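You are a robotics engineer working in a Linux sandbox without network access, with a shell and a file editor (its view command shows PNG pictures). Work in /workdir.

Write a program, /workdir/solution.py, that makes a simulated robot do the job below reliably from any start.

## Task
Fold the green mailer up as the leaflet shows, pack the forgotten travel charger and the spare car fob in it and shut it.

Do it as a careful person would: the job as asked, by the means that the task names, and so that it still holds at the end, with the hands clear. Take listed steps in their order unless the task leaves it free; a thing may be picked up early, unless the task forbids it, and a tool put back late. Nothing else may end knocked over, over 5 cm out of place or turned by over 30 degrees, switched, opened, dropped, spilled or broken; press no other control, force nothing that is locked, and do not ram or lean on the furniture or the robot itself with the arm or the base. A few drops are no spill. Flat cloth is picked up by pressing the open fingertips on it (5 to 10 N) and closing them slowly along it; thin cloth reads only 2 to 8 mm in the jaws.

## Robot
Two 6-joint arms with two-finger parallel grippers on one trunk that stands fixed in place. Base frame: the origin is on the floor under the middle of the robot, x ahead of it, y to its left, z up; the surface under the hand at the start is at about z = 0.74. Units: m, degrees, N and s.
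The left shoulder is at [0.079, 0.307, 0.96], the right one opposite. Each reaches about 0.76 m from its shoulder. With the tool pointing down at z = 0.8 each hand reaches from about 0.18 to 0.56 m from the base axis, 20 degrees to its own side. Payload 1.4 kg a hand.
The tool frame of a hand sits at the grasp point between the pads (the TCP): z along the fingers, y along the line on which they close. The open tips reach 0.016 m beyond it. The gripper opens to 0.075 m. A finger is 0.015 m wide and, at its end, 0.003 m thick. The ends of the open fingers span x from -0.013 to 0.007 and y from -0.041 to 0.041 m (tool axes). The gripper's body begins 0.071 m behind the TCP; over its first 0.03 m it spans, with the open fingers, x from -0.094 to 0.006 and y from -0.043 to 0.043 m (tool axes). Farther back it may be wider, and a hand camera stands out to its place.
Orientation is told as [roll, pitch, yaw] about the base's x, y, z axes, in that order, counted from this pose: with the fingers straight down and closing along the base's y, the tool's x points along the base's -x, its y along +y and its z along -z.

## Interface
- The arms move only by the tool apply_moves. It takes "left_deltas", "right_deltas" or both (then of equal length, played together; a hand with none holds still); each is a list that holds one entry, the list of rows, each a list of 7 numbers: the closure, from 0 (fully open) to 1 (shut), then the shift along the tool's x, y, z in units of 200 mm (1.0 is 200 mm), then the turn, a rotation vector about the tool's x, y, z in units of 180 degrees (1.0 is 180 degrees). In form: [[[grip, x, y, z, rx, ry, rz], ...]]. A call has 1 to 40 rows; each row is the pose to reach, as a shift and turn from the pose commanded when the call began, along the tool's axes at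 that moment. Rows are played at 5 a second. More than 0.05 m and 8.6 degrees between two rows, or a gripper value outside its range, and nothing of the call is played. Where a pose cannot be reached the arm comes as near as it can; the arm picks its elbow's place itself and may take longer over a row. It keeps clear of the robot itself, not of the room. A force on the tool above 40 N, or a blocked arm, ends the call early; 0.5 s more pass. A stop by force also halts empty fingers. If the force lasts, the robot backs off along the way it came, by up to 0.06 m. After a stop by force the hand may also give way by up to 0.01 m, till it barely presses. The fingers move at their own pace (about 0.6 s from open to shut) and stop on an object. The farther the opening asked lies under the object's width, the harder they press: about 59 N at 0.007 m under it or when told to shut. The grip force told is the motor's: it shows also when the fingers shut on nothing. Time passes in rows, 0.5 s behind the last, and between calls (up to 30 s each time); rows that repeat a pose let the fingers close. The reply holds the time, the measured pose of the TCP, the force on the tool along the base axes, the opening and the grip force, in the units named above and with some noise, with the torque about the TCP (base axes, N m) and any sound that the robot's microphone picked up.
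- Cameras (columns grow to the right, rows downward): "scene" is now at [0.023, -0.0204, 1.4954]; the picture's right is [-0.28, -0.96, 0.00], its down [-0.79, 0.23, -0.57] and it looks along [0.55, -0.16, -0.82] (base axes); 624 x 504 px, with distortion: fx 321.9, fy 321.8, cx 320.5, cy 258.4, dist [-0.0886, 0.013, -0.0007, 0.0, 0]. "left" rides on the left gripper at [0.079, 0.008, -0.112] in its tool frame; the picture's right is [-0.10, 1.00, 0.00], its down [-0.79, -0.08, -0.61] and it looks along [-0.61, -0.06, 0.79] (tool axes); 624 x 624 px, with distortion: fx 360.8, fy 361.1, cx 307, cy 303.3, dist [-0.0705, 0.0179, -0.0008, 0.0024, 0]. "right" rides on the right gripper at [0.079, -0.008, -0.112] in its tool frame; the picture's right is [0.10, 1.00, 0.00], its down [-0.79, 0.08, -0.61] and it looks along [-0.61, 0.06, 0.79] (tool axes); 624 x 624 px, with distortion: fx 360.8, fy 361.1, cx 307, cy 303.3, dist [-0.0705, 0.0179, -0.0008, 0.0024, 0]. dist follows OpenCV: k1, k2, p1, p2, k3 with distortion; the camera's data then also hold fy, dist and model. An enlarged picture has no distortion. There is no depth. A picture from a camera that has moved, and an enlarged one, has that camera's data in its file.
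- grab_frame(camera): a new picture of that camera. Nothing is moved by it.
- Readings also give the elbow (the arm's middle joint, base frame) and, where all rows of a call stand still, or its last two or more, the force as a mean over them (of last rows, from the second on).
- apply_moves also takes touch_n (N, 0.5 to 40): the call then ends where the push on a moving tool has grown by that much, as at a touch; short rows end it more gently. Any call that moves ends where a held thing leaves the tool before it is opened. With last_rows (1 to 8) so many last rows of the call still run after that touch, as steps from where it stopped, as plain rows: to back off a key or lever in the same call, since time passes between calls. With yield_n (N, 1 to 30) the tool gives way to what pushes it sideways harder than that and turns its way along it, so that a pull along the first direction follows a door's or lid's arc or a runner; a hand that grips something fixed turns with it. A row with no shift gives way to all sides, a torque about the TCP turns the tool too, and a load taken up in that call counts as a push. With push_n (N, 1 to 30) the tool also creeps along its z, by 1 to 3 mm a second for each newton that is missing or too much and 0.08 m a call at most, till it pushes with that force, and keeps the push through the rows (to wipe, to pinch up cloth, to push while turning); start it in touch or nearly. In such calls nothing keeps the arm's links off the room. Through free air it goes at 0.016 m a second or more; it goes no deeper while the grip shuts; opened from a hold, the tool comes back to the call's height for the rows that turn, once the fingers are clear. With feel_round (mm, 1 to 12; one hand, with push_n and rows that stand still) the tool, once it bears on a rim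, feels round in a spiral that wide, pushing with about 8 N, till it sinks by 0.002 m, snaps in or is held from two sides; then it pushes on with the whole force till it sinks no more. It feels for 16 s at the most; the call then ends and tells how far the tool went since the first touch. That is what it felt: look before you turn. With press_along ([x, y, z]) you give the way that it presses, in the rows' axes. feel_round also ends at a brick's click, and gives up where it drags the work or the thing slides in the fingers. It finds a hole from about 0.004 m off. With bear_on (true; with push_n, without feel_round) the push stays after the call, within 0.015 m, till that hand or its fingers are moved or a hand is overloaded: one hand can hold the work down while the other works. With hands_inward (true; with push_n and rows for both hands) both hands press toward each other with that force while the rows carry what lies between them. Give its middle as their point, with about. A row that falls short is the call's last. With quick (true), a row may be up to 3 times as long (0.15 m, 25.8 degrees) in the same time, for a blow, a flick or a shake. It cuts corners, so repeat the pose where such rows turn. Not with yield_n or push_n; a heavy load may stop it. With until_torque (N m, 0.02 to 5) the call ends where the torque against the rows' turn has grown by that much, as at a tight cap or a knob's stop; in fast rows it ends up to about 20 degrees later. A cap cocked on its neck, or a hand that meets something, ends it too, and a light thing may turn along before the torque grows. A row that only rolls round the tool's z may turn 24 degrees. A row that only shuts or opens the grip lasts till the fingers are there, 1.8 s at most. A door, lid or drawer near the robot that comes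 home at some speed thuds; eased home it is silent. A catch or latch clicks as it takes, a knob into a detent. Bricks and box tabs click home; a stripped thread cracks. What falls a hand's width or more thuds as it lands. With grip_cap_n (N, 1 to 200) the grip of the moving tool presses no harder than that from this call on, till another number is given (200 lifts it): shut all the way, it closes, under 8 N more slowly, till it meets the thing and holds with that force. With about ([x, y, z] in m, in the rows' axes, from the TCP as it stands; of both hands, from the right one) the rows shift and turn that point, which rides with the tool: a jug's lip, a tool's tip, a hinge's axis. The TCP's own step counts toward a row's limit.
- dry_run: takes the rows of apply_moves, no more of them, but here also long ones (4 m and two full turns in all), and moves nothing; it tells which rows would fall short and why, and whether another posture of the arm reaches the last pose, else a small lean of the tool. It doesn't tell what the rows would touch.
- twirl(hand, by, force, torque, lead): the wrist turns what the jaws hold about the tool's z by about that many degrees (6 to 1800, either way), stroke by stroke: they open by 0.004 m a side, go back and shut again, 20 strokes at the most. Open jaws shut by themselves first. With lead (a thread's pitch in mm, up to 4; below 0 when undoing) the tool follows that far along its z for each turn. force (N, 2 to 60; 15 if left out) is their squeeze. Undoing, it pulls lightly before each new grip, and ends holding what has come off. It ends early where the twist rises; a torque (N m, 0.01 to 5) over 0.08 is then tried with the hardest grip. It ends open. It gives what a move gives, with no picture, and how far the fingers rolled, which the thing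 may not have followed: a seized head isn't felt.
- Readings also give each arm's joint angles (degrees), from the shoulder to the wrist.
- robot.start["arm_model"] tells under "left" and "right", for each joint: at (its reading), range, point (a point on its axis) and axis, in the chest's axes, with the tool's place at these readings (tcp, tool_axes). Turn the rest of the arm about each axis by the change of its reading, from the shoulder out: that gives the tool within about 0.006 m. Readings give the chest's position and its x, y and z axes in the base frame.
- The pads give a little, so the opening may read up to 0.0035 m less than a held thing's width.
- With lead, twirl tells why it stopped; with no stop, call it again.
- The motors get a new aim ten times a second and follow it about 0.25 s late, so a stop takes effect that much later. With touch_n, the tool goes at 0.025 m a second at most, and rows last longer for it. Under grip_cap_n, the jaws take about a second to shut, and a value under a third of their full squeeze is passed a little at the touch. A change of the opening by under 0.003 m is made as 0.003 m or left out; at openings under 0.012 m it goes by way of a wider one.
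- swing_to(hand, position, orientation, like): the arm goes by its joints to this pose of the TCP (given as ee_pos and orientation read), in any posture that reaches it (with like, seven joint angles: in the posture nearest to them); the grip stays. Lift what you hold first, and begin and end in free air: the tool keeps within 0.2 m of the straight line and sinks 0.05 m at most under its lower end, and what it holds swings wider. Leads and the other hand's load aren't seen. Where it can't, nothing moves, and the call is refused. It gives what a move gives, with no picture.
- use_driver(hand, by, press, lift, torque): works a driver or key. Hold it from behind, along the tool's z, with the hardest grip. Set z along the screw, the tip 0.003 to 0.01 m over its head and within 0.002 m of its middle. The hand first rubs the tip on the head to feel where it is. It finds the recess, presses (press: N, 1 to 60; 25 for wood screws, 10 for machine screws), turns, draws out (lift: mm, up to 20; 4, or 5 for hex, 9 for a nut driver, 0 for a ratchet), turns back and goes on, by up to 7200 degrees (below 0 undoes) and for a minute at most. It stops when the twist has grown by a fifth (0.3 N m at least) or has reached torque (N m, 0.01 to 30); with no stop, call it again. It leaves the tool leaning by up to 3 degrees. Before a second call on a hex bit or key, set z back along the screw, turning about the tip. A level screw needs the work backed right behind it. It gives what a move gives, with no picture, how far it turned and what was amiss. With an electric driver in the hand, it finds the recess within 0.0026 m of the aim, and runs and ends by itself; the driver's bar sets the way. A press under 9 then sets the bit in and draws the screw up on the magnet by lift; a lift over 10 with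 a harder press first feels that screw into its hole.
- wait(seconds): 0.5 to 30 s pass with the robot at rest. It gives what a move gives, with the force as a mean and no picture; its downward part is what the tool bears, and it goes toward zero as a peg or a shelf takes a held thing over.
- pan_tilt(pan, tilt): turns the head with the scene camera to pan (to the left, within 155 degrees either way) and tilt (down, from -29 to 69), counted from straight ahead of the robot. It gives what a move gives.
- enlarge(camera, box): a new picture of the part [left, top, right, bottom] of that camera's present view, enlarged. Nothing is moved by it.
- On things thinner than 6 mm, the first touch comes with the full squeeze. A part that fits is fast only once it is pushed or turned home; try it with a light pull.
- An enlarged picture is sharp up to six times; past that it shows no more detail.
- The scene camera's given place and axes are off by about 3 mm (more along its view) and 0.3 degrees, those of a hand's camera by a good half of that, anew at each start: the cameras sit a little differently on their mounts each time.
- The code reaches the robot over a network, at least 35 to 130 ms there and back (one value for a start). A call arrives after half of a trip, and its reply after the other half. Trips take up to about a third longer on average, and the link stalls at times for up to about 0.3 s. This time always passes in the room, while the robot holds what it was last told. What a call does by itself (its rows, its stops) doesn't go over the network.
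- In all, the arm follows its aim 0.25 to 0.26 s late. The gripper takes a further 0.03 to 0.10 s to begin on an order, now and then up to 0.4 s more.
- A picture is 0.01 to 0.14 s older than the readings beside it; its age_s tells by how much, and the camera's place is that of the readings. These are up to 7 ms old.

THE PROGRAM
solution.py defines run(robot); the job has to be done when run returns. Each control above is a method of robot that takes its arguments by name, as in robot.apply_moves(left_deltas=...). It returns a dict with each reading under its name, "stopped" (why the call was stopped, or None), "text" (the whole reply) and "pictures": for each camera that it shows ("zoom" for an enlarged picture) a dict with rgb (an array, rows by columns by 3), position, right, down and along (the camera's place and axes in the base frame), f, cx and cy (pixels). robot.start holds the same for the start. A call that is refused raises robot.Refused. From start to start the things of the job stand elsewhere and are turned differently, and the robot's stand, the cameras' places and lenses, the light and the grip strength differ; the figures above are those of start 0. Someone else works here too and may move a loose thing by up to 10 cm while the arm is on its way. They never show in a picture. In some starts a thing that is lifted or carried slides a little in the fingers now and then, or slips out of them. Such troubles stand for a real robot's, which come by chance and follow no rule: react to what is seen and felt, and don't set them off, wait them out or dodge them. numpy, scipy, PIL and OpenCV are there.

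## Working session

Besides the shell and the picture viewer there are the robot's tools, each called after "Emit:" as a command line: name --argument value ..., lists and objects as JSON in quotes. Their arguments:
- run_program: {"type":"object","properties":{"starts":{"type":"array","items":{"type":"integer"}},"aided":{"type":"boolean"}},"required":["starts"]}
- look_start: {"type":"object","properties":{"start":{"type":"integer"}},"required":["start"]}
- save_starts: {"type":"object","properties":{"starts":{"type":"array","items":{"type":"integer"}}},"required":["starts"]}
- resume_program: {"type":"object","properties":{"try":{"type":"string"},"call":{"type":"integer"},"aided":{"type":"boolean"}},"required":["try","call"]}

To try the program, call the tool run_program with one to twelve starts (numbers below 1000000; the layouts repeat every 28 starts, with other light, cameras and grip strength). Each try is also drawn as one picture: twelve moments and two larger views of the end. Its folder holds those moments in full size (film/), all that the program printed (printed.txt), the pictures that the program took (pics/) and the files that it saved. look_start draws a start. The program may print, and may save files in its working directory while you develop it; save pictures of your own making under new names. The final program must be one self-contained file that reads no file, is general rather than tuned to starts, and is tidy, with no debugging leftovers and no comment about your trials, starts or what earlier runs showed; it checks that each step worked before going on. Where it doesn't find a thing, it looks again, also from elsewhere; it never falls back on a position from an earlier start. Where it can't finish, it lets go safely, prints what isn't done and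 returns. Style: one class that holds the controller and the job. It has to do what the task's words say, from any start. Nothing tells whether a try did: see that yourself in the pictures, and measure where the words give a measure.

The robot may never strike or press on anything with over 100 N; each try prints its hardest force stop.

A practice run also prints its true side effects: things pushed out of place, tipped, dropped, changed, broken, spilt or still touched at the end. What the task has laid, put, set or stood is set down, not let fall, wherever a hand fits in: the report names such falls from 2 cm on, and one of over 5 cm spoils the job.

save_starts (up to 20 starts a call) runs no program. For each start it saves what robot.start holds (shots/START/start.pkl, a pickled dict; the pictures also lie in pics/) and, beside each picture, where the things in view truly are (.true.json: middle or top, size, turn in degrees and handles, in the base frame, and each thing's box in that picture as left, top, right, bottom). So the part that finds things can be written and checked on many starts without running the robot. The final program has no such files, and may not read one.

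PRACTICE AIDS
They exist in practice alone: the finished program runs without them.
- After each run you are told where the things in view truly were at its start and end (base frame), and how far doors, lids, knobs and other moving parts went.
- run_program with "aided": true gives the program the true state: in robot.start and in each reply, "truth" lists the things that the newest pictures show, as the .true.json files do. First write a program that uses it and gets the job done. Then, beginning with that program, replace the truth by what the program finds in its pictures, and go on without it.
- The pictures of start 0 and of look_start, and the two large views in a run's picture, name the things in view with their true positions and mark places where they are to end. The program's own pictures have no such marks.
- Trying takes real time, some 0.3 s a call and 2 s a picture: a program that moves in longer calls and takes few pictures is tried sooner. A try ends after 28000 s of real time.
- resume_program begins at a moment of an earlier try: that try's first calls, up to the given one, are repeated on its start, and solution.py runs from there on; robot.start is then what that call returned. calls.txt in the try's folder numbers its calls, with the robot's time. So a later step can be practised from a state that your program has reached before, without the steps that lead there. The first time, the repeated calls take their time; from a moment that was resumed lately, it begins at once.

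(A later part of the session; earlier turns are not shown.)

```bash
cd /workdir; ls -R runs/003_start1; head -c 6000 runs/003_start1/printed.txt; cat runs/003_start1/calls.txt
```

```text
runs/003_start1:
b1.png
b2.png
blank.png
calls.txt
film
film.png
leaf.png
leaf1.png
leaf2.png
leaf3.png
leaf4.png
pics
printed.txt
solution.py

runs/003_start1/film:
00_0s.png
01_0s.png
02_0s.png
03_2s.png
04_2s.png
05_2s.png
06_2s.png
07_2s.png
08_2s.png
09_2s.png
10_2s.png
11_2s.png

runs/003_start1/pics:
000_left.json
000_left.png
000_right.json
000_right.png
000_scene.json
000_scene.png
001_zoom.json
001_zoom.png
002_zoom.json
002_zoom.png
003_zoom.json
003_zoom.png
004_zoom.json
004_zoom.png
005_zoom.json
005_zoom.png
006_zoom.json
006_zoom.png
007_zoom.json
007_zoom.png
008_zoom.json
008_zoom.png
010_scene.json
010_scene.png
/workdir/runs/003_start1 3.13.15 (main, Aug  5 2026, 12:25:43) [GCC 15.3.0] ['Refused', 'start']
{'name': 'green mailer', 'centre': [0.464, -0.056, 0.741], 'size': [0.192, 0.115, 0.003], 'yaw': -115.0, 'tilt': 0, 'foot_top_z': [0.74, 0.743]}
{'name': 'forgotten travel charger', 'centre': [0.629, 0.214, 0.75], 'size': [0.05, 0.042, 0.02], 'yaw': 74.0, 'tilt': 0, 'foot_top_z': [0.74, 0.76]}
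{'name': 'green mailer inside', 'top': [0.468, -0.058, 0.743], 'size': [0.148, 0.088], 'yaw': -115.0}
{'name': 'spare car fob', 'centre': [0.567, -0.364, 0.748], 'size': [0.074, 0.036, 0.017], 'yaw': -41.0, 'tilt': 0, 'foot_top_z': [0.74, 0.757]}
{'name': 'green mailer right inner wall', 'centre': [0.377, -0.24, 0.741], 'handles': [[0.366, -0.263, 0.741]], 'moves': 'turns', 'axis': [-0.9, 0.43, 0.0], 'pivot': [0.391, -0.21, 0.741], 'now': 0.0, 'shut_open': [90.0, 0.0]}
{'name': 'green mailer right wall top', 'centre': [0.393, -0.207, 0.741], 'moves': 'turns', 'axis': [-0.9, 0.43, 0.0], 'pivot': [0.394, -0.204, 0.741], 'now': 0.0, 'shut_open': [90.0, 0.0]}
{'name': 'green mailer right outer wall', 'centre': [0.408, -0.174, 0.741], 'moves': 'turns', 'axis': [-0.9, 0.43, 0.0], 'pivot': [0.423, -0.143, 0.741], 'now': -0.0, 'shut_open': [90.0, 0.0]}
{'name': 'green mailer right front ear', 'centre': [0.332, -0.125, 0.741], 'handles': [[0.327, -0.144, 0.741]], 'moves': 'turns', 'axis': [-0.9, 0.43, 0.0], 'pivot': [0.342, -0.101, 0.741], 'now': -0.0, 'shut_open': [90.0, 0.0]}
leaf {'position': array([ 0.0235, -0.0131,  1.494 ]), 'right': array([-0.1856, -0.9826,  0.    ]), 'down': array([-0.817 ,  0.1544, -0.5556]), 'along': array([ 0.546 , -0.1032, -0.8314]), 'f': 1219.8, 'cx': 438.3, 'cy': 735.0, 'age_s': 0.031} (503, 624, 3) 3.96 times; it has an f, cx and cy of its own
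leaf1 {'position': array([ 0.0235, -0.0131,  1.494 ]), 'right': array([-0.1856, -0.9826,  0.    ]), 'down': array([-0.817 ,  0.1544, -0.5556]), 'along': array([ 0.546 , -0.1032, -0.8314]), 'f': 2307.8, 'cx': 778.9, 'cy': 1295.3, 'age_s': 0.035} (503, 624, 3) 7.49 times; it has an f, cx and cy of its own
leaf2 {'position': array([ 0.0235, -0.0131,  1.494 ]), 'right': array([-0.1856, -0.9826,  0.    ]), 'down': array([-0.817 ,  0.1544, -0.5556]), 'along': array([ 0.546 , -0.1032, -0.8314]), 'f': 2337.2, 'cx': 315.9, 'cy': 1323.4, 'age_s': 0.025} (503, 624, 3) 7.58 times; it has an f, cx and cy of its own
leaf3 {'position': array([ 0.0235, -0.0131,  1.494 ]), 'right': array([-0.1856, -0.9826,  0.    ]), 'down': array([-0.817 ,  0.1544, -0.5556]), 'along': array([ 0.546 , -0.1032, -0.8314]), 'f': 2342.7, 'cx': 742.0, 'cy': 973.2, 'age_s': 0.039} (503, 624, 3) 7.60 times; it has an f, cx and cy of its own
leaf4 {'position': array([ 0.0235, -0.0131,  1.494 ]), 'right': array([-0.1856, -0.9826,  0.    ]), 'down': array([-0.817 ,  0.1544, -0.5556]), 'along': array([ 0.546 , -0.1032, -0.8314]), 'f': 2364.7, 'cx': 316.0, 'cy': 1015.9, 'age_s': 0.042} (503, 624, 3) 7.67 times; it has an f, cx and cy of its own
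blank {'position': array([ 0.0235, -0.0131,  1.494 ]), 'right': array([-0.1856, -0.9826,  0.    ]), 'down': array([-0.817 ,  0.1544, -0.5556]), 'along': array([ 0.546 , -0.1032, -0.8314]), 'f': 1051.7, 'cx': 366.4, 'cy': 236.8, 'age_s': 0.022} (503, 624, 3) 3.41 times; it has an f, cx and cy of its own
{'name': 'green mailer', 'centre': [0.464, -0.056, 0.741], 'size': [0.192, 0.115, 0.003], 'yaw': -115.0, 'tilt': 0, 'foot_top_z': [0.74, 0.743]}
{'name': 'forgotten travel charger', 'centre': [0.629, 0.214, 0.75], 'size': [0.05, 0.042, 0.02], 'yaw': 74.0, 'tilt': 0, 'foot_top_z': [0.74, 0.76]}
{'name': 'green mailer inside', 'top': [0.468, -0.058, 0.743], 'size': [0.148, 0.088], 'yaw': -115.0}
{'name': 'spare car fob', 'centre': [0.567, -0.364, 0.748], 'size': [0.074, 0.036, 0.017], 'yaw': -41.0, 'tilt': 0, 'foot_top_z': [0.74, 0.757]}
{'name': 'green mailer right inner wall', 'centre': [0.377, -0.24, 0.741], 'handles': [[0.366, -0.263, 0.741]], 'moves': 'turns', 'axis': [-0.9, 0.43, 0.0], 'pivot': [0.391, -0.21, 0.741], 'now': 0.0, 'shut_open': [90.0, 0.0]}
{'name': 'green mailer right wall top', 'centre': [0.393, -0.207, 0.741], 'moves': 'turns', 'axis': [-0.9, 0.43, 0.0], 'pivot': [0.394, -0.204, 0.741], 'now': 0.0, 'shut_open': [90.0, 0.0]}
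{'name': 'green mailer right outer wall', 'centre': [0.408, -0.174, 0.741], 'moves': 'turns', 'axis': [-0.9, 0.43, 0.0], 'pivot': [0.423, -0.143, 0.741], 'now': -0.0, 'shut_open': [90.0, 0.0]}
{'name': 'green mailer right front ear', 'centre': [0.332, -0.125, 0.741], 'handles': [[0.327, -0.144, 0.741]], 'moves': 'turns', 'axis': [-0.9, 0.43, 0.0], 'pivot': [0.342, -0.101, 0.741], 'now': -0.0, 'shut_open': [90.0, 0.0]}
b1 {'position': array([ 0.0235, -0.0131,  1.494 ]), 'right': array([-0.1856, -0.9826,  0.    ]), 'down': array([-0.817 ,  0.1544, -0.5556]), 'along': array([ 0.546 , -0.1032, -0.8314]), 'f': 2042.7, 'cx': 733.7, 'cy': 223.6, 'age_s': 0.026} (503, 624, 3) 6.63 times; it has an f, cx and cy of its own
b2 {'position': array([ 0.0235, -0.0131,  1.494 ]), 'right': array([-0.1856, -0.9826,  0.    ]), 'down': array([-0.817 ,  0.1544, -0.5556]), 'along': array([ 0.546 , -0.1032, -0.8314]), 'f': 2045.3, 'cx': 47.1, 'cy': 56.2, 'age_s': 0.016} (503, 624, 3) 6.64 times; it has an f, cx and cy of its own
t: 2.3
left_ee_pos: [0.3534, 0.4907, 0.9515]
left_orientation: [0.8, -0.2, 0.1]
left_ft_force: [0.6, 0.3, -0.3]
left_torque: [0.01, 0.01, 0.03]
left_grip_width: 0.075
left_grip_force: 0.0
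left_joint angles: [-29.2, 25.4, 0.0, 79.9, 74.1, 90.6, -29.2]
left_elbow: [0.1759, 0.3652, 1.199]
right_ee_pos: [0.2415, -0.491, 0.9891]
right_orientation: [-0.6, 0.2, 0.0]
right_ft_force: [-0.5, 0.3, 0.1]
right_torque: [0.02, -0.05, 0.03]
right_grip_width: 0.075
right_grip_force: 0.1
right_joint angles: [-39.9, 4.8, 0.0, 97.6, 77.3, 90.6, -39.9]
right_elbow: [0.0921, -0.327, 1.2228]
chest position: [0.0, -0.0, 0.9599]
chest axes: [[1.0, 0.0, 0.0], [0.0, 1.0, 0.0], [0.0, 0.0, 1.0]]
head pan, tilt: [-60.0, 45.0] dict_keys1 0.1 s enlarge
2 0.1 s enlarge
3 0.2 s enlarge
4 0.3 s enlarge
5 0.4 s enlarge
6 0.5 s enlarge
7 0.5 s enlarge
8 0.6 s enlarge
9 2.3 s pan_tilt
10 2.3 s grab_frame
```

View /workdir/runs/003_start1/film.png

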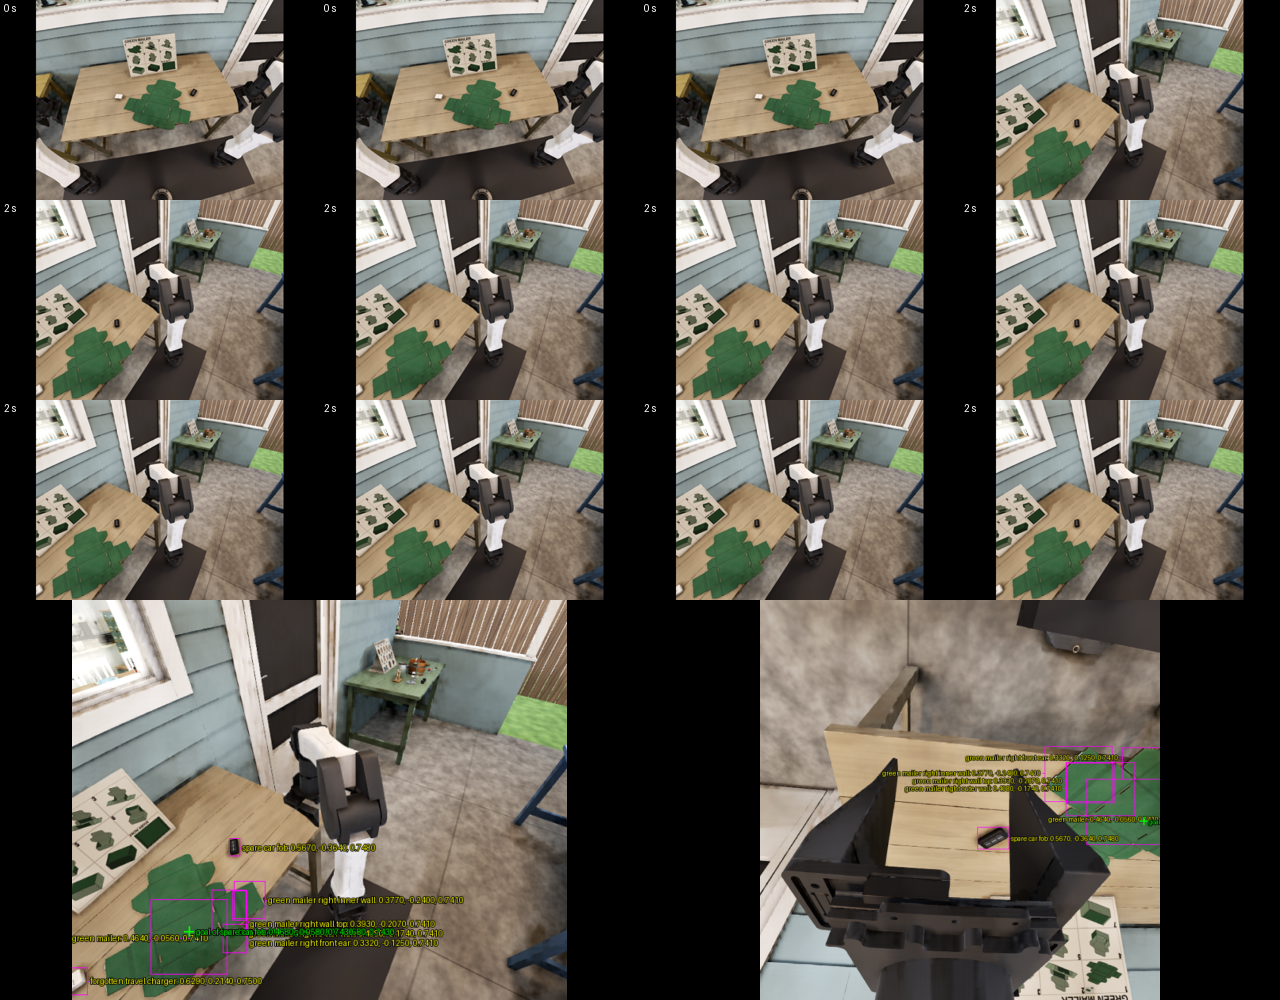

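```bash
cd /workdir/runs/003_start1; python3 -c "
import cv2,numpy as np
a=[cv2.resize(cv2.imread(f'leaf{i}.png'),None,fx=1.4,fy=1.4,interpolation=cv2.INTER_CUBIC) for i in (1,2,3,4)]
cv2.imwrite('../../tmp/leaf.png',np.vstack([np.hstack(a[:2]),np.hstack(a[2:])]))
a=[cv2.imread(f) for f in ('blank.png','b1.png','b2.png')]
cv2.imwrite('../../tmp/blank.png',np.hstack(a))
"
```

```text
(no output)
```

View /workdir/tmp/leaf.png

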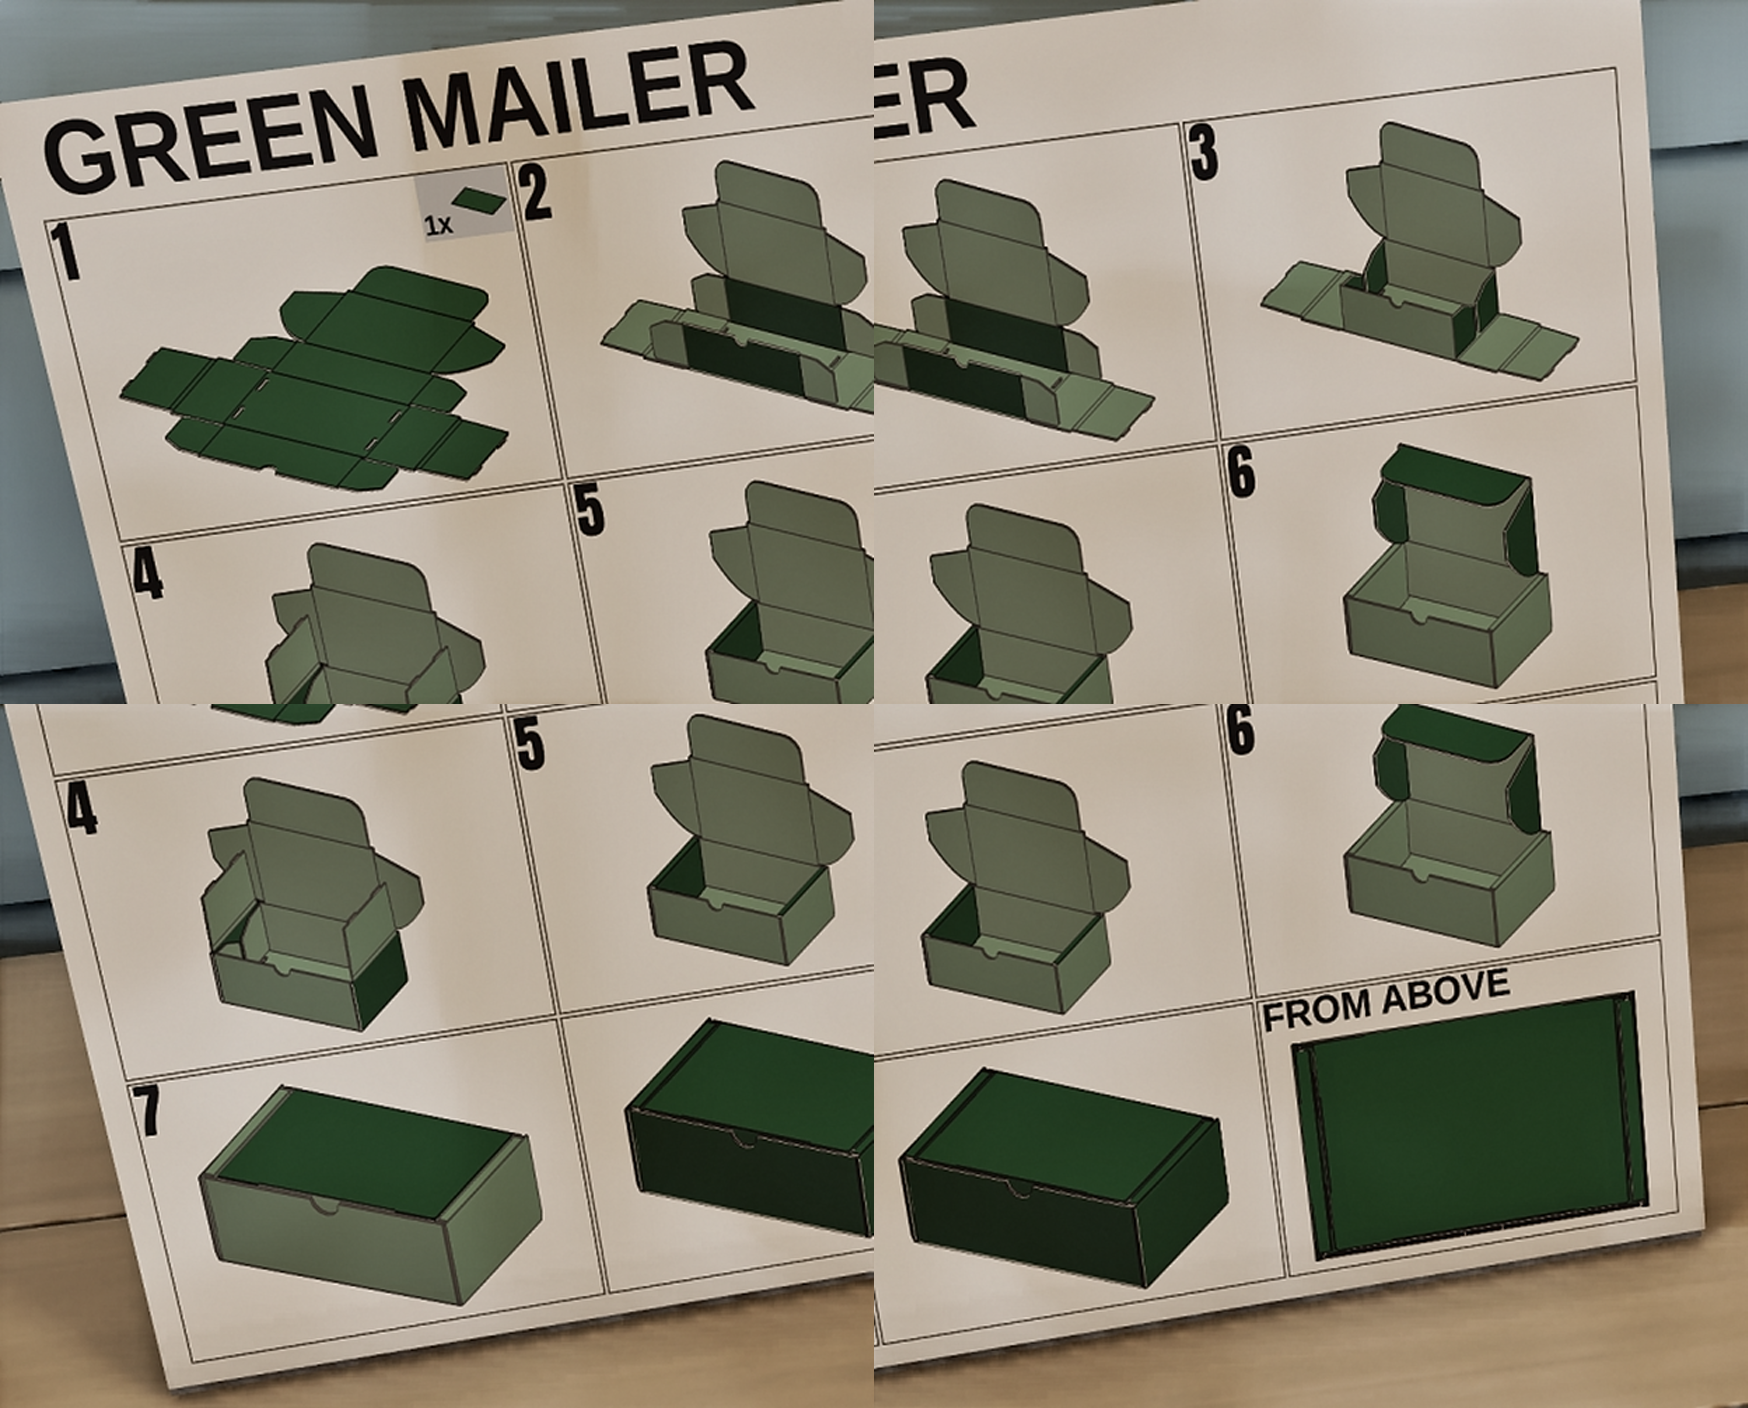

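View /workdir/tmp/blank.png

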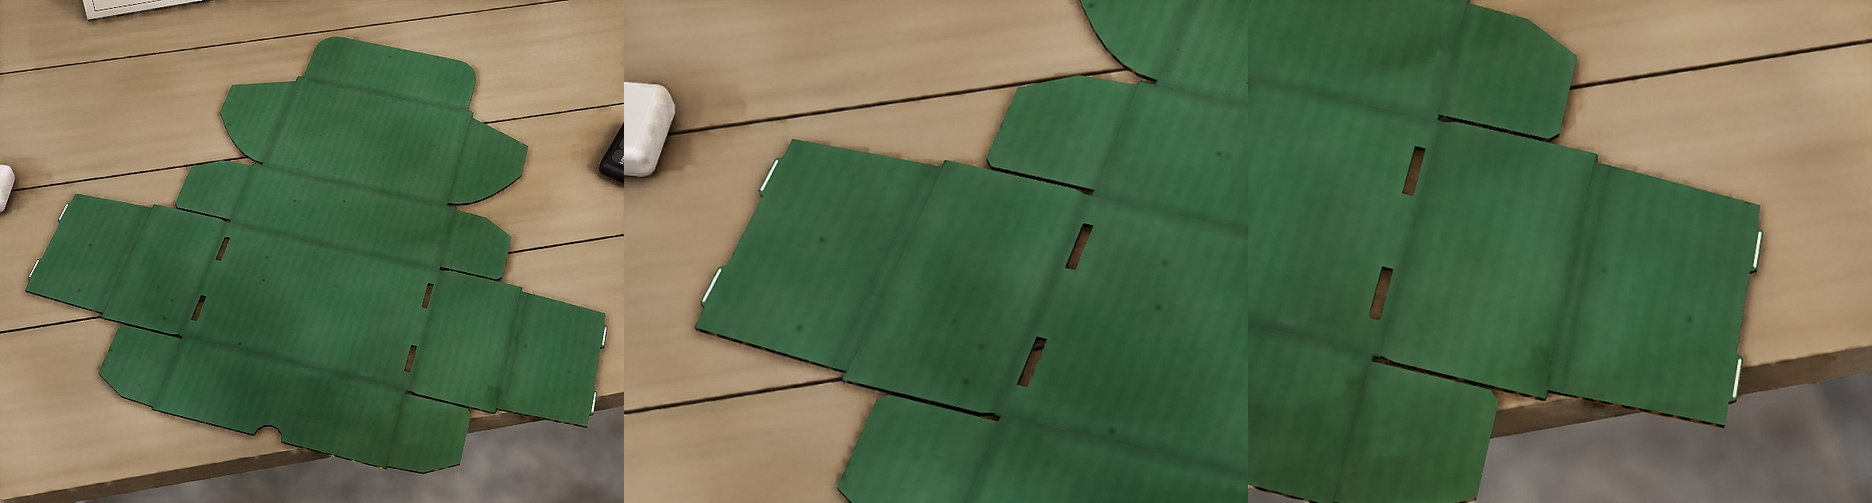

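```bash
cd /workdir; cat > tmp/geo.py <<'E'
import json, numpy as np, collections, cv2
acc=collections.defaultdict(lambda: collections.defaultdict(list))
for s in range(28):
    th={}
    for c in ['scene','left','right']:
        for t in json.load(open(f'shots/{s}/pics/000_{c}.true.json'))['things']: th[t['name']]=t
    m=th['green mailer']; c=np.array(m['centre'][:2])
    # refine yaw
    if 'green mailer lid' in th:
        d=np.array(th['green mailer lid']['centre'][:2])-c; a=np.arctan2(d[1],d[0])-np.pi/2
    else: a=np.radians(m['yaw'])
    R=np.array([[np.cos(a),-np.sin(a)],[np.sin(a),np.cos(a)]])
    for k,t in th.items():
        if not k.startswith('green'): continue
        for f in ('centre','pivot','top'):
            if f in t: acc[k][f].append(R.T@(np.array(t[f][:2])-c))
        if 'handles' in t: acc[k]['h'].append(R.T@(np.array(t['handles'][0][:2])-c))
        if 'shut_open' in t: acc[k]['so'].append(np.array(t['shut_open'])/1000)
for k in sorted(acc):
    print(k,{f:(np.round(np.mean(v,0)*1000,1).tolist(),len(v)) for f,v in acc[k].items()})
# rectify
p=json.load(open('runs/003_start1/pics/006_zoom.json')); print(p)
im=cv2.imread('runs/003_start1/blank.png')
a=np.radians(-115.3); c=np.array([0.464,-0.056])
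S=3.2
u,v=np.meshgrid(np.arange(-250,250,1/S),np.arange(320,-140,-1/S))
X=c[0]+(np.cos(a)*u-np.sin(a)*v)/1000; Y=c[1]+(np.sin(a)*u+np.cos(a)*v)/1000
P=np.stack([X,Y,np.full_like(X,0.743)],-1)-p['position']
z=P@p['along']; mx=p['cx']+p['f']*(P@p['right'])/z; my=p['cy']+p['f']*(P@p['down'])/z
o=cv2.remap(im,mx.astype('f4'),my.astype('f4'),cv2.INTER_CUBIC)
for x in range(-250,250,50): cv2.line(o,(int((x+250)*S),0),(int((x+250)*S),15),(0,0,255)); cv2.putText(o,str(x),(int((x+250)*S),30),0,0.5,(0,0,255))
for y in range(-100,320,50): cv2.line(o,(0,int((320-y)*S)),(15,int((320-y)*S)),(0,0,255)); cv2.putText(o,str(y),(15,int((320-y)*S)),0,0.5,(0,0,255))
cv2.imwrite('tmp/rect.png',o)
E
python3 tmp/geo.py
```

```text
green mailer {'centre': ([0.0, 0.0], 28)}
green mailer back wall {'centre': ([-0.1, 91.2], 19), 'pivot': ([-0.0, 57.5], 19), 'so': ([90.0, 0.0], 19)}
green mailer front wall {'centre': ([-0.1, -90.8], 19), 'pivot': ([0.0, -57.4], 19), 'so': ([90.0, 0.0], 19)}
green mailer inside {'top': ([-0.0, 4.0], 28)}
green mailer left back ear {'centre': ([-118.6, 89.7], 13), 'pivot': ([-92.9, 91.9], 13), 'h': ([-138.5, 85.8], 13), 'so': ([90.0, 0.0], 13)}
green mailer left front ear {'centre': ([-118.6, -89.8], 18), 'pivot': ([-93.0, -91.8], 18), 'h': ([-138.5, -85.8], 18), 'so': ([90.0, 0.0], 18)}
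green mailer left inner wall {'centre': ([-203.3, -0.1], 18), 'pivot': ([-170.4, -0.0], 18), 'h': ([-228.5, 0.2], 18), 'so': ([90.0, 0.0], 18)}
green mailer left lid wing {'centre': ([-109.7, 180.8], 9), 'pivot': ([-84.8, 179.1], 9), 'h': ([-134.9, 192.0], 9), 'so': ([90.0, 0.0], 9)}
green mailer left outer wall {'centre': ([-130.0, 0.1], 18), 'pivot': ([-96.5, 0.1], 18), 'so': ([90.0, 0.0], 18)}
green mailer left wall top {'centre': ([-166.9, -0.0], 18), 'pivot': ([-163.3, 0.0], 18), 'so': ([90.0, 0.0], 18)}
green mailer lid {'centre': ([0.0, 180.5], 14), 'pivot': ([-0.2, 124.6], 14), 'so': ([90.0, 0.0], 14)}
green mailer right back ear {'centre': ([118.5, 89.6], 16), 'pivot': ([92.8, 91.7], 16), 'h': ([138.4, 85.7], 16), 'so': ([90.0, 0.0], 16)}
green mailer right front ear {'centre': ([118.2, -89.9], 21), 'pivot': ([92.7, -91.8], 21), 'h': ([138.3, -86.0], 21), 'so': ([90.0, 0.0], 21)}
green mailer right inner wall {'centre': ([203.0, -0.3], 19), 'pivot': ([170.0, -0.3], 19), 'h': ([228.3, -0.4], 19), 'so': ([90.0, 0.0], 19)}
green mailer right lid wing {'centre': ([109.8, 180.8], 14), 'pivot': ([84.8, 178.9], 14), 'h': ([134.8, 192.1], 14), 'so': ([90.0, 0.0], 14)}
green mailer right outer wall {'centre': ([129.9, -0.2], 23), 'pivot': ([96.1, -0.1], 23), 'so': ([90.0, 0.0], 23)}
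green mailer right wall top {'centre': ([166.8, -0.1], 20), 'pivot': ([163.2, -0.2], 20), 'so': ([90.0, 0.0], 20)}
green mailer tuck flap {'centre': ([-0.1, 266.3], 9), 'pivot': ([-0.1, 236.3], 9), 'h': ([-0.2, 288.4], 9), 'so': ([90.0, 0.0], 9)}
{'position': [0.0235, -0.0131, 1.494], 'right': [-0.1856, -0.9826, 0.0], 'down': [-0.817, 0.1544, -0.5556], 'along': [0.546, -0.1032, -0.8314], 'f': 1051.7, 'cx': 366.4, 'cy': 236.8, 'age_s': 0.022}
```

View /workdir/tmp/rect.png

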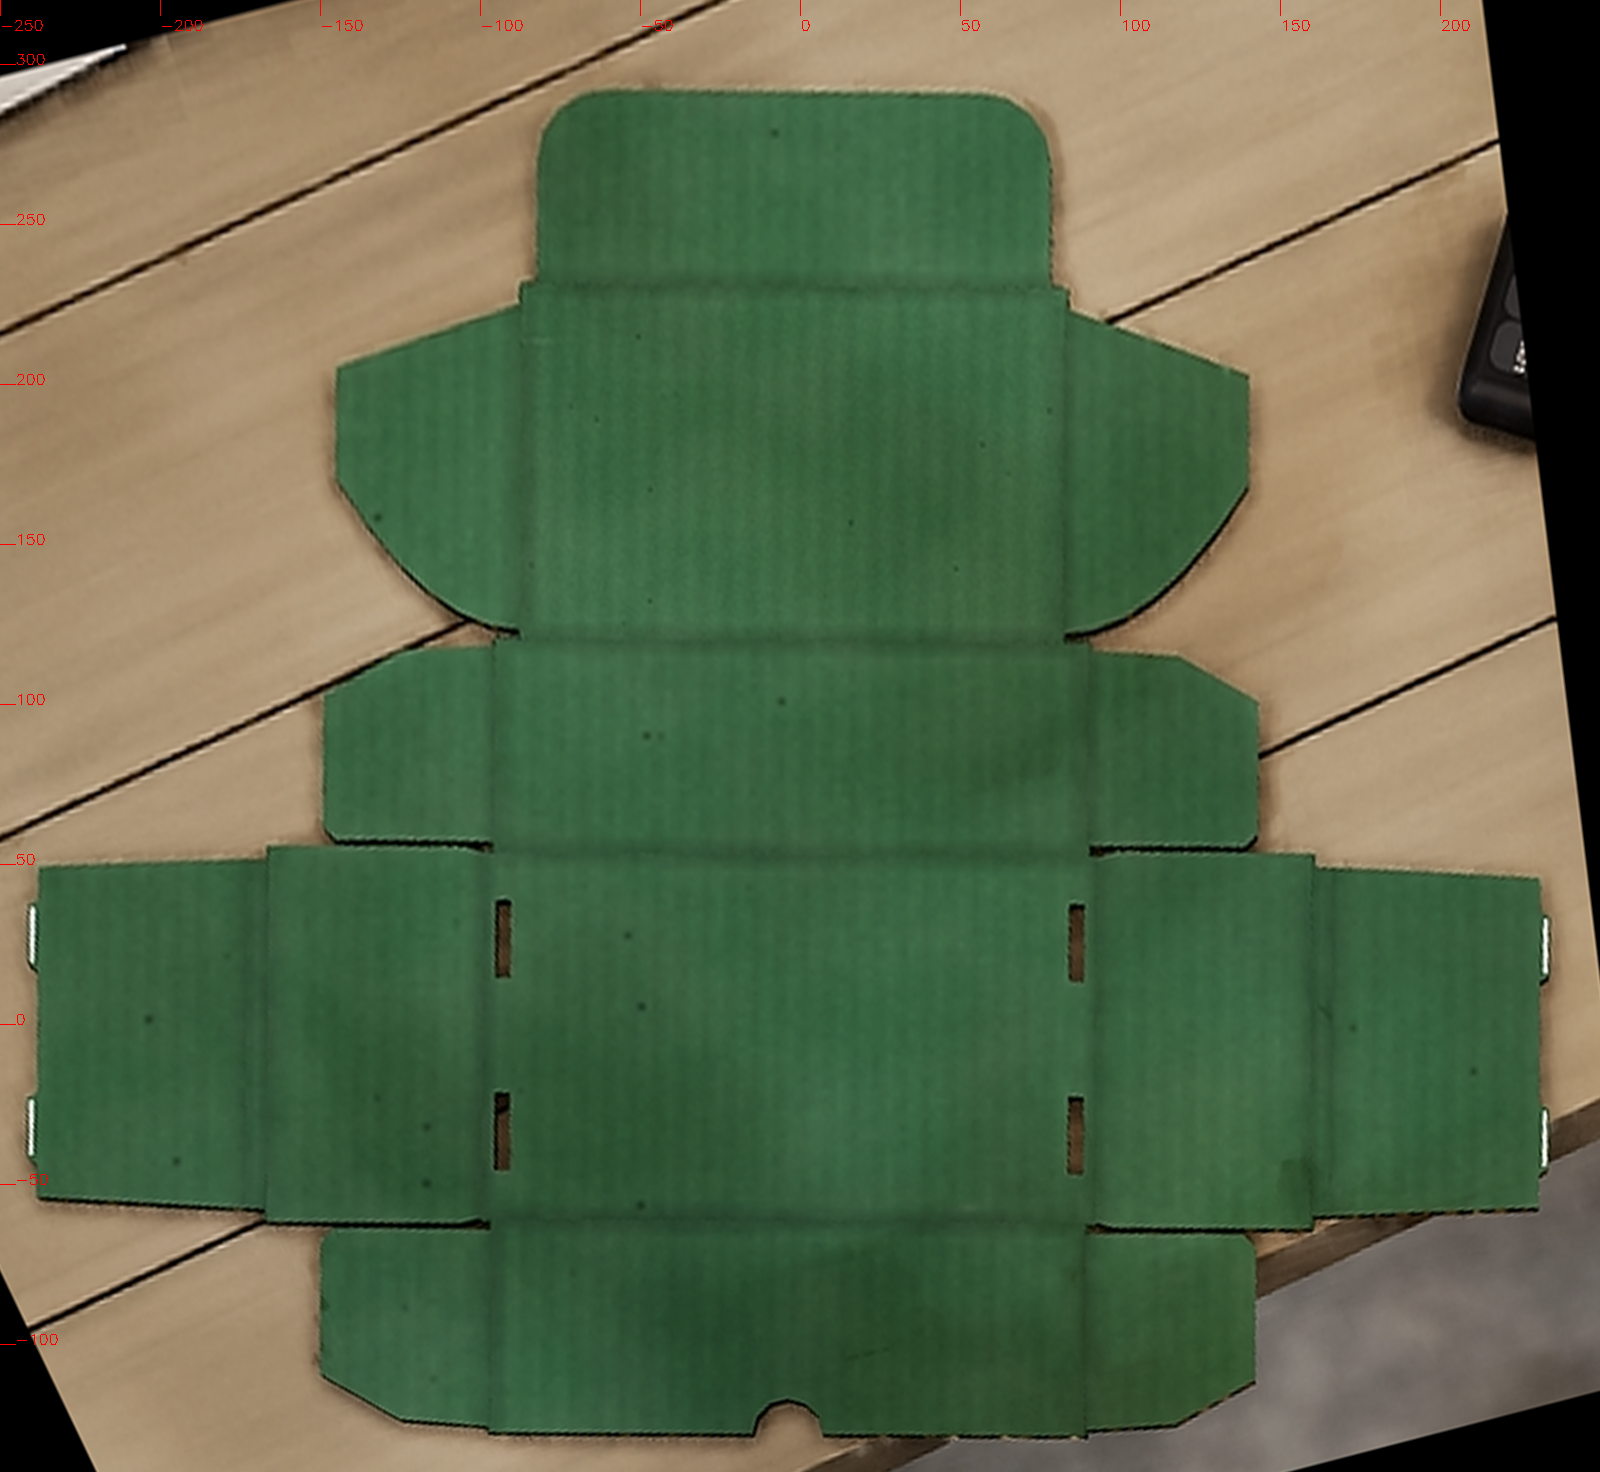

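```bash
cd /workdir; mkdir -p dev
cat > dev/lib.py <<'E'
import numpy as np, cv2, pickle, time, os
from scipy.spatial.transform import Rotation as Rot, Slerp
R0=np.diag([-1.,1,-1])
def rpy(r,p,y): return Rot.from_euler('xyz',[r,p,y],degrees=True).as_matrix()@R0
def torpy(R): return Rot.from_matrix(R@R0).as_euler('xyz',degrees=True)
def rv(v): return Rot.from_rotvec(v).as_matrix()
def logR(R): return Rot.from_matrix(R).as_rotvec()
def rx(a): return rv([np.radians(a),0,0])
def ry(a): return rv([0,np.radians(a),0])
def rz(a): return rv([0,0,np.radians(a)])
A=lambda *a: np.array(a,float)
np.set_printoptions(precision=4,suppress=True,linewidth=200)
class Bot:
    def __init__(s,robot,cmd=None):
        s.r=robot; s.last=robot.start; s.log=[]; s.t0=time.time(); s.n=0
        s.cmd={h:[*s.pose(h),0.0 if s.last[h+'_grip_width']>0.05 else 1.0] for h in('left','right')}
        if cmd: s.cmd=cmd
    def pose(s,h): return np.array(s.last[h+'_ee_pos']),rpy(*s.last[h+'_orientation'])
    def call(s,name,**kw):
        r=getattr(s.r,name)(**kw); s.n+=1
        if 'left_ee_pos' in r: s.last=r
        s.log.append(dict(n=s.n,name=name,kw=kw,r=r,state={k:v for k,v in s.last.items() if k not in('pictures',)},cmd={h:[np.copy(x) for x in c] for h,c in s.cmd.items()},wall=time.time()-s.t0))
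        return r
    def save(s): pickle.dump(s.log,open('log.pkl','wb'))
    def interp(s,paths,v,w):
        n=max(len(p) for p in paths.values()); out={h:[] for h in paths}; cur={h:s.cmd[h] for h in paths}
        for i in range(n):
            nx={}
            for h,p in paths.items():
                q=list(p[min(i,len(p)-1)]); q+= [None]*(3-len(q))
                nx[h]=[cur[h][j] if q[j] is None else q[j] for j in range(3)]
            k=max(max(np.linalg.norm(nx[h][0]-cur[h][0])/(v/5),np.degrees(np.linalg.norm(logR(cur[h][1].T@nx[h][1])))/(w/5)) for h in paths)
            k=max(1,int(np.ceil(k-1e-6)))
            for h in paths:
                d=logR(cur[h][1].T@nx[h][1])
                for j in range(1,k+1): out[h].append([cur[h][0]+(nx[h][0]-cur[h][0])*j/k,cur[h][1]@rv(d*j/k),nx[h][2]])
            cur=nx
        return out
    def move(s,left=None,right=None,v=0.15,w=40,**kw):
        paths={h:p for h,p in(('left',left),('right',right)) if p}
        rows=s.interp(paths,v,w); n=len(next(iter(rows.values())))
        for i in range(0,n,40):
            a={}
            for h in paths:
                p0,Rr,_=s.cmd[h]
                a[h+'_deltas']=[[[float(g),*map(float,Rr.T@(p-p0)/0.2),*map(float,logR(Rr.T@R)/np.pi)] for p,R,g in rows[h][i:i+40]]]
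                s.cmd[h]=rows[h][i:i+40][-1]
            r=s.call('apply_moves',**a,**kw)
            if r['stopped']:
                print('  STOP',r['stopped'])
                for h in paths: s.cmd[h]=[*s.pose(h),s.cmd[h][2]]
                break
        return r
    def rep(s,tag,hands=('left','right')):
        for h in hands:
            p,R=s.pose(h); c=s.cmd[h]
            print(f"[{s.n} t={s.last['t']} w={time.time()-s.t0:.0f}] {tag} {h[0]} p",np.round(p*1000,1),'err',np.round((p-c[0])*1000,1),np.round(np.degrees(logR(R@c[1].T)),1),'F',s.last[h+'_ft_force'],'g',s.last[h+'_grip_width'])
    def grab(s,cam): 
        r=s.call('grab_frame',camera=cam); s.truth=r.get('truth'); return r['pictures'][cam]
    def zoom(s,P,half,cam=None):
        c=cam or s.scene; x,y=project(c,np.array(P))
        h=half*c['f']/((np.array(P)-c['position'])@c['along'])
        box=[int(max(0,x-h*1.24)),int(max(0,y-h)),int(min(624,x+h*1.24)),int(min(504,y+h))]
        r=s.call('enlarge',camera='scene',box=box); s.truth=r.get('truth'); return r['pictures']['zoom']
def project(c,P):
    d=P-np.array(c['position']); z=d@c['along']; x=d@c['right']/z; y=d@c['down']/z
    if 'dist' in c:
        k1,k2,p1,p2,k3=c['dist']; r2=x*x+y*y; k=1+k1*r2+k2*r2*r2+k3*r2**3
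        x,y=x*k+2*p1*x*y+p2*(r2+2*x*x),y*k+p1*(r2+2*y*y)+2*p2*x*y
    return np.stack([c['cx']+c['f']*x,c['cy']+c.get('fy',c['f'])*y],-1)
E
cat > solution.py <<'E'
import sys; sys.path.insert(0,'/workdir/dev')
from lib import *
def run(robot):
    b=Bot(robot)
    try:
        b.call('pan_tilt',pan=0,tilt=50); b.scene=b.grab('scene')
        r=b.move(right=[(A(.35,-.15,1.0),rpy(0,0,0),0)],left=[(A(.35,.3,.95),rpy(0,0,0),0)]); print(r['text'], r.get('pictures',{}).keys()); b.rep('a')
        def shot():
            p,R=b.pose('right'); b.zoom(p-R[:,2]*0.05-R[:,0]*0.01,0.09)
        # tool x toward the head camera, then tool y
        for R,g in [(rpy(0,0,-25),0),(rpy(0,0,-25),1),(rpy(0,0,65),1),(rpy(0,0,65),0)]:
            b.move(right=[(A(.35,-.15,1.0),R,g)]*4); b.rep('v',['right']); shot()
        for R,g in [(rz(-25)@ry(-50)@rz(90)@R0,0),(rz(-25)@ry(-50)@rz(90)@R0,1),(rz(-25)@ry(-50)@R0,1),(rz(-25)@ry(-50)@R0,0)]:
            b.move(right=[(A(.42,-.17,1.03),R,g)]*4); b.rep('v',['right']); shot()
        b.move(right=[(A(.42,-.17,1.0),rpy(0,0,0),1)]*4); b.grab('right')
        for P,o in [((.45,-.1,.88),(0,0,0)),((.45,-.1,.80),(0,0,0)),((.45,-.1,.88),(0,0,0)),((.45,-.1,.86),(0,0,60)),((.45,-.1,.86),(0,0,110)),((.45,-.1,.86),(30,0,60)),((.45,-.1,.86),(30,0,0)),((.45,-.1,.86),(0,-30,0)),((.45,-.1,.86),(0,0,-60)),((.40,0.05,.86),(0,0,0)),((.5,-.2,.86),(0,0,0))]:
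            b.move(right=[(A(*P),rpy(*o),1)]*3); b.rep('c',['right']); b.grab('right')
    finally: b.save()
E
```

```text
(no output)
```

Emit:
run_program --starts '[1]' --aided true

```text
start 1: the program ran to its end; ended at 51 s after 43 calls; force stops 0; side effects: none; picture: runs/004_start1/film.png
truly, at the start (base frame, m): green mailer middle [0.464, -0.056, 0.741], turned -115.0 degrees; forgotten travel charger middle [0.629, 0.214, 0.75], turned 74.0 degrees; green mailer inside top [0.468, -0.058, 0.743], turned -115.0 degrees; spare car fob middle [0.567, -0.364, 0.748], turned -41.0 degrees; green mailer right inner wall middle [0.377, -0.24, 0.741], turned to 0.0 degrees (shut 90.0, open 0.0); green mailer right wall top middle [0.393, -0.207, 0.741], turned to 0.0 degrees (shut 90.0, open 0.0); green mailer right outer wall middle [0.408, -0.174, 0.741], turned to -0.0 degrees (shut 90.0, open 0.0); green mailer right front ear middle [0.332, -0.125, 0.741], turned to -0.0 degrees (shut 90.0, open 0.0)
truly, at the end (base frame, m): green mailer middle [0.464, -0.056, 0.741], turned -115.0 degrees; forgotten travel charger middle [0.629, 0.214, 0.75], turned 74.0 degrees; green mailer inside top [0.468, -0.058, 0.743], turned -115.0 degrees; spare car fob middle [0.567, -0.364, 0.748], turned -41.0 degrees; green mailer right back ear middle [0.494, -0.202, 0.741], turned to 0.0 degrees (shut 90.0, open 0.0); green mailer right lid wing middle [0.58, -0.233, 0.741], turned to 0.0 degrees (shut 90.0, open 0.0); green mailer back wall middle [0.547, -0.096, 0.741], turned to -0.0 degrees (shut 90.0, open 0.0); green mailer lid middle [0.627, -0.134, 0.741], turned to -0.0 degrees (shut 90.0, open 0.0); green mailer right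 outer wall middle [0.408, -0.174, 0.741], turned to -0.0 degrees (shut 90.0, open 0.0); green mailer right wall top middle [0.393, -0.207, 0.741], turned to 0.0 degrees (shut 90.0, open 0.0); green mailer tuck flap middle [0.705, -0.171, 0.741], turned to -0.0 degrees (shut 90.0, open 0.0); green mailer right inner wall middle [0.377, -0.24, 0.741], turned to 0.0 degrees (shut 90.0, open 0.0); green mailer left lid wing middle [0.675, -0.035, 0.741], turned to 0.0 degrees (shut 90.0, open 0.0); green mailer left back ear middle [0.596, 0.012, 0.741], turned to 0.0 degrees (shut 90.0, open 0.0); green mailer right front ear middle [0.332, -0.125, 0.741], turned to -0.0 degrees (shut 90.0, open 0.0); green mailer front wall middle [0.382, -0.017, 0.741], turned to 0.0 degrees (shut 90.0, open 0.0)
truly, parts that move: green mailer right inner wall turns from 90 (shut) to 0 (open) degrees: 0 at the start, 0 to 0 on the way, 0 at the end; green mailer right wall top turns from 90 (shut) to 0 (open) degrees: 0 at the start, 0 to 0 on the way, 0 at the end; green mailer right outer wall turns from 90 (shut) to 0 (open) degrees: -0 at the start, -0 to -0 on the way, -0 at the end; green mailer right front ear turns from 90 (shut) to 0 (open) degrees: -0 at the start, -0 to -0 on the way, -0 at the end; green mailer front wall turns from 90 (shut) to 0 (open) degrees: 0 at the start, 0 to 0 on the way, 0 at the end; green mailer right back ear turns from 90 (shut) to 0 (open) degrees: 0 at the start, 0 to 0 on the way, 0 at the end; green mailer left front ear turns from 90 (shut) to 0 (open) degrees: -0 at the start, -0 to -0 on the way, -0 at the end; green mailer back wall turns from 90 (shut) to 0 (open) degrees: -0 at the start, -0 to -0 on the way, -0 at the end
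llow a turn about the tool's z of: [90.0, -150.0]
chest position: [0.0, -0.0, 0.9599]
chest axes: [[1.0, 0.0, 0.0], [0.0, 1.0, 0.0], [0.0, 0.0, 1.0]]
head pan, tilt: [-0.1, 49.9] dict_keys([])
[3 t=4.2 w=7] a l p [349.1 301.3 949.1] err [-0.9  1.3 -0.9] [ 0.1  0.2 -0.1] F [1.6, 0.0, 1.5] g 0.075
[3 t=4.2 w=7] a r p [ 348.3 -150.2 1000.6] err [-1.7 -0.2  0.6] [0.4 0.  0.1] F [-2.3, -1.2, -1.5] g 0.075
[4 t=6.2 w=10] v r p [ 349.9 -149.9  999. ] err [-0.1  0.1 -1. ] [0.  0.  0.3] F [0.5, 0.5, 0.5] g 0.075
[6 t=8.2 w=14] v r p [ 349.9 -150.1  999. ] err [-0.1 -0.1 -1. ] [-0.1  0.  -0. ] F [-0.1, 0.7, 0.1] g 0.0
[8 t=11.9 w=21] v r p [ 350.3 -150.1  999.3] err [ 0.3 -0.1 -0.7] [-0.1  0.2 -0.2] F [-0.7, -0.2, 0.4] g 0.0
[10 t=13.7 w=24] v r p [ 350.7 -150.   999.5] err [ 0.7  0.  -0.5] [-0.2 -0.  -0.1] F [0.7, 0.8, 0.4] g 0.0743
[12 t=16.4 w=29] v r p [ 420.1 -170.2 1027.2] err [ 0.1 -0.2 -2.8] [ 0.2  0.2 -0.4] F [1.4, -0.7, -0.4] g 0.0743
[14 t=18.2 w=33] v r p [ 419.8 -169.8 1027.3] err [-0.2  0.2 -2.7] [-0.   0.1 -0. ] F [0.2, -0.2, 0.2] g 0.0
[16 t=21.8 w=40] v r p [ 420.8 -169.5 1028.8] err [ 0.8  0.5 -1.2] [-0.2  0.2 -0.1] F [0.0, 0.2, -0.1] g 0.0
[18 t=23.9 w=44] v r p [ 420.7 -169.9 1028.3] err [ 0.7  0.1 -1.7] [-0.1  0.2  0.1] F [0.4, 0.2, -0.8] g 0.0747
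[22 t=27.9 w=53] c r p [ 460.  -101.5  885.6] err [10.  -1.5  5.6] [-0.5 -3.7 -1.7] F [-1.7, -0.9, 0.5] g 0.0
[24 t=29.6 w=58] c r p [ 464.7 -101.3  805.6] err [14.7 -1.3  5.6] [-0.5 -3.8 -1.7] F [-0.1, 0.2, -0.2] g 0.0
[26 t=31.2 w=62] c r p [ 459.2 -102.3  880. ] err [ 9.2 -2.3  0. ] [-0.7 -3.2 -1.7] F [0.4, 0.1, 0.1] g 0.0
[28 t=33.8 w=68] c r p [ 460.8 -103.9  861.9] err [10.8 -3.9  1.9] [-0.8 -3.4 -1.8] F [0.5, -0.4, 0.2] g 0.0
[30 t=36.3 w=74] c r p [ 460.8 -103.9  860.9] err [10.8 -3.9  0.9] [-0.9 -3.3 -1.9] F [0.5, 0.4, 0.4] g 0.0
[32 t=37.9 w=78] c r p [ 459.8 -103.5  864.1] err [ 9.8 -3.5  4.1] [ -3.1 -18.2  21.5] F [-2.6, -1.3, -1.1] g 0.0
[34 t=40.5 w=83] c r p [ 460.4 -102.7  860.1] err [10.4 -2.7  0.1] [ -2.9 -17.7  21.4] F [1.1, 0.7, -0.1] g 0.0
[36 t=42.8 w=89] c r p [ 460.  -104.3  860.6] err [10.  -4.3  0.6] [ -2.8 -17.8  21.4] F [0.7, 0.5, -0.4] g 0.0
[38 t=45.6 w=94] c r p [ 460.1 -103.8  863. ] err [10.1 -3.8  3. ] [ -3.2 -18.4  21.4] F [-0.6, -0.5, 0.1] g 0.0
[40 t=48.3 w=101] c r p [363.   18.5 833.5] err [-37.  -31.5 -26.5] [ -2.5 -18.3  21. ] F [-0.7, 0.1, 0.6] g 0.0
[42 t=51.1 w=106] c r p [ 540.8 -178.6  888.4] err [40.8 21.4 28.4] [ -3.1 -18.5  20.8] F [0.4, 0.2, 0.1] g 0.0
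```

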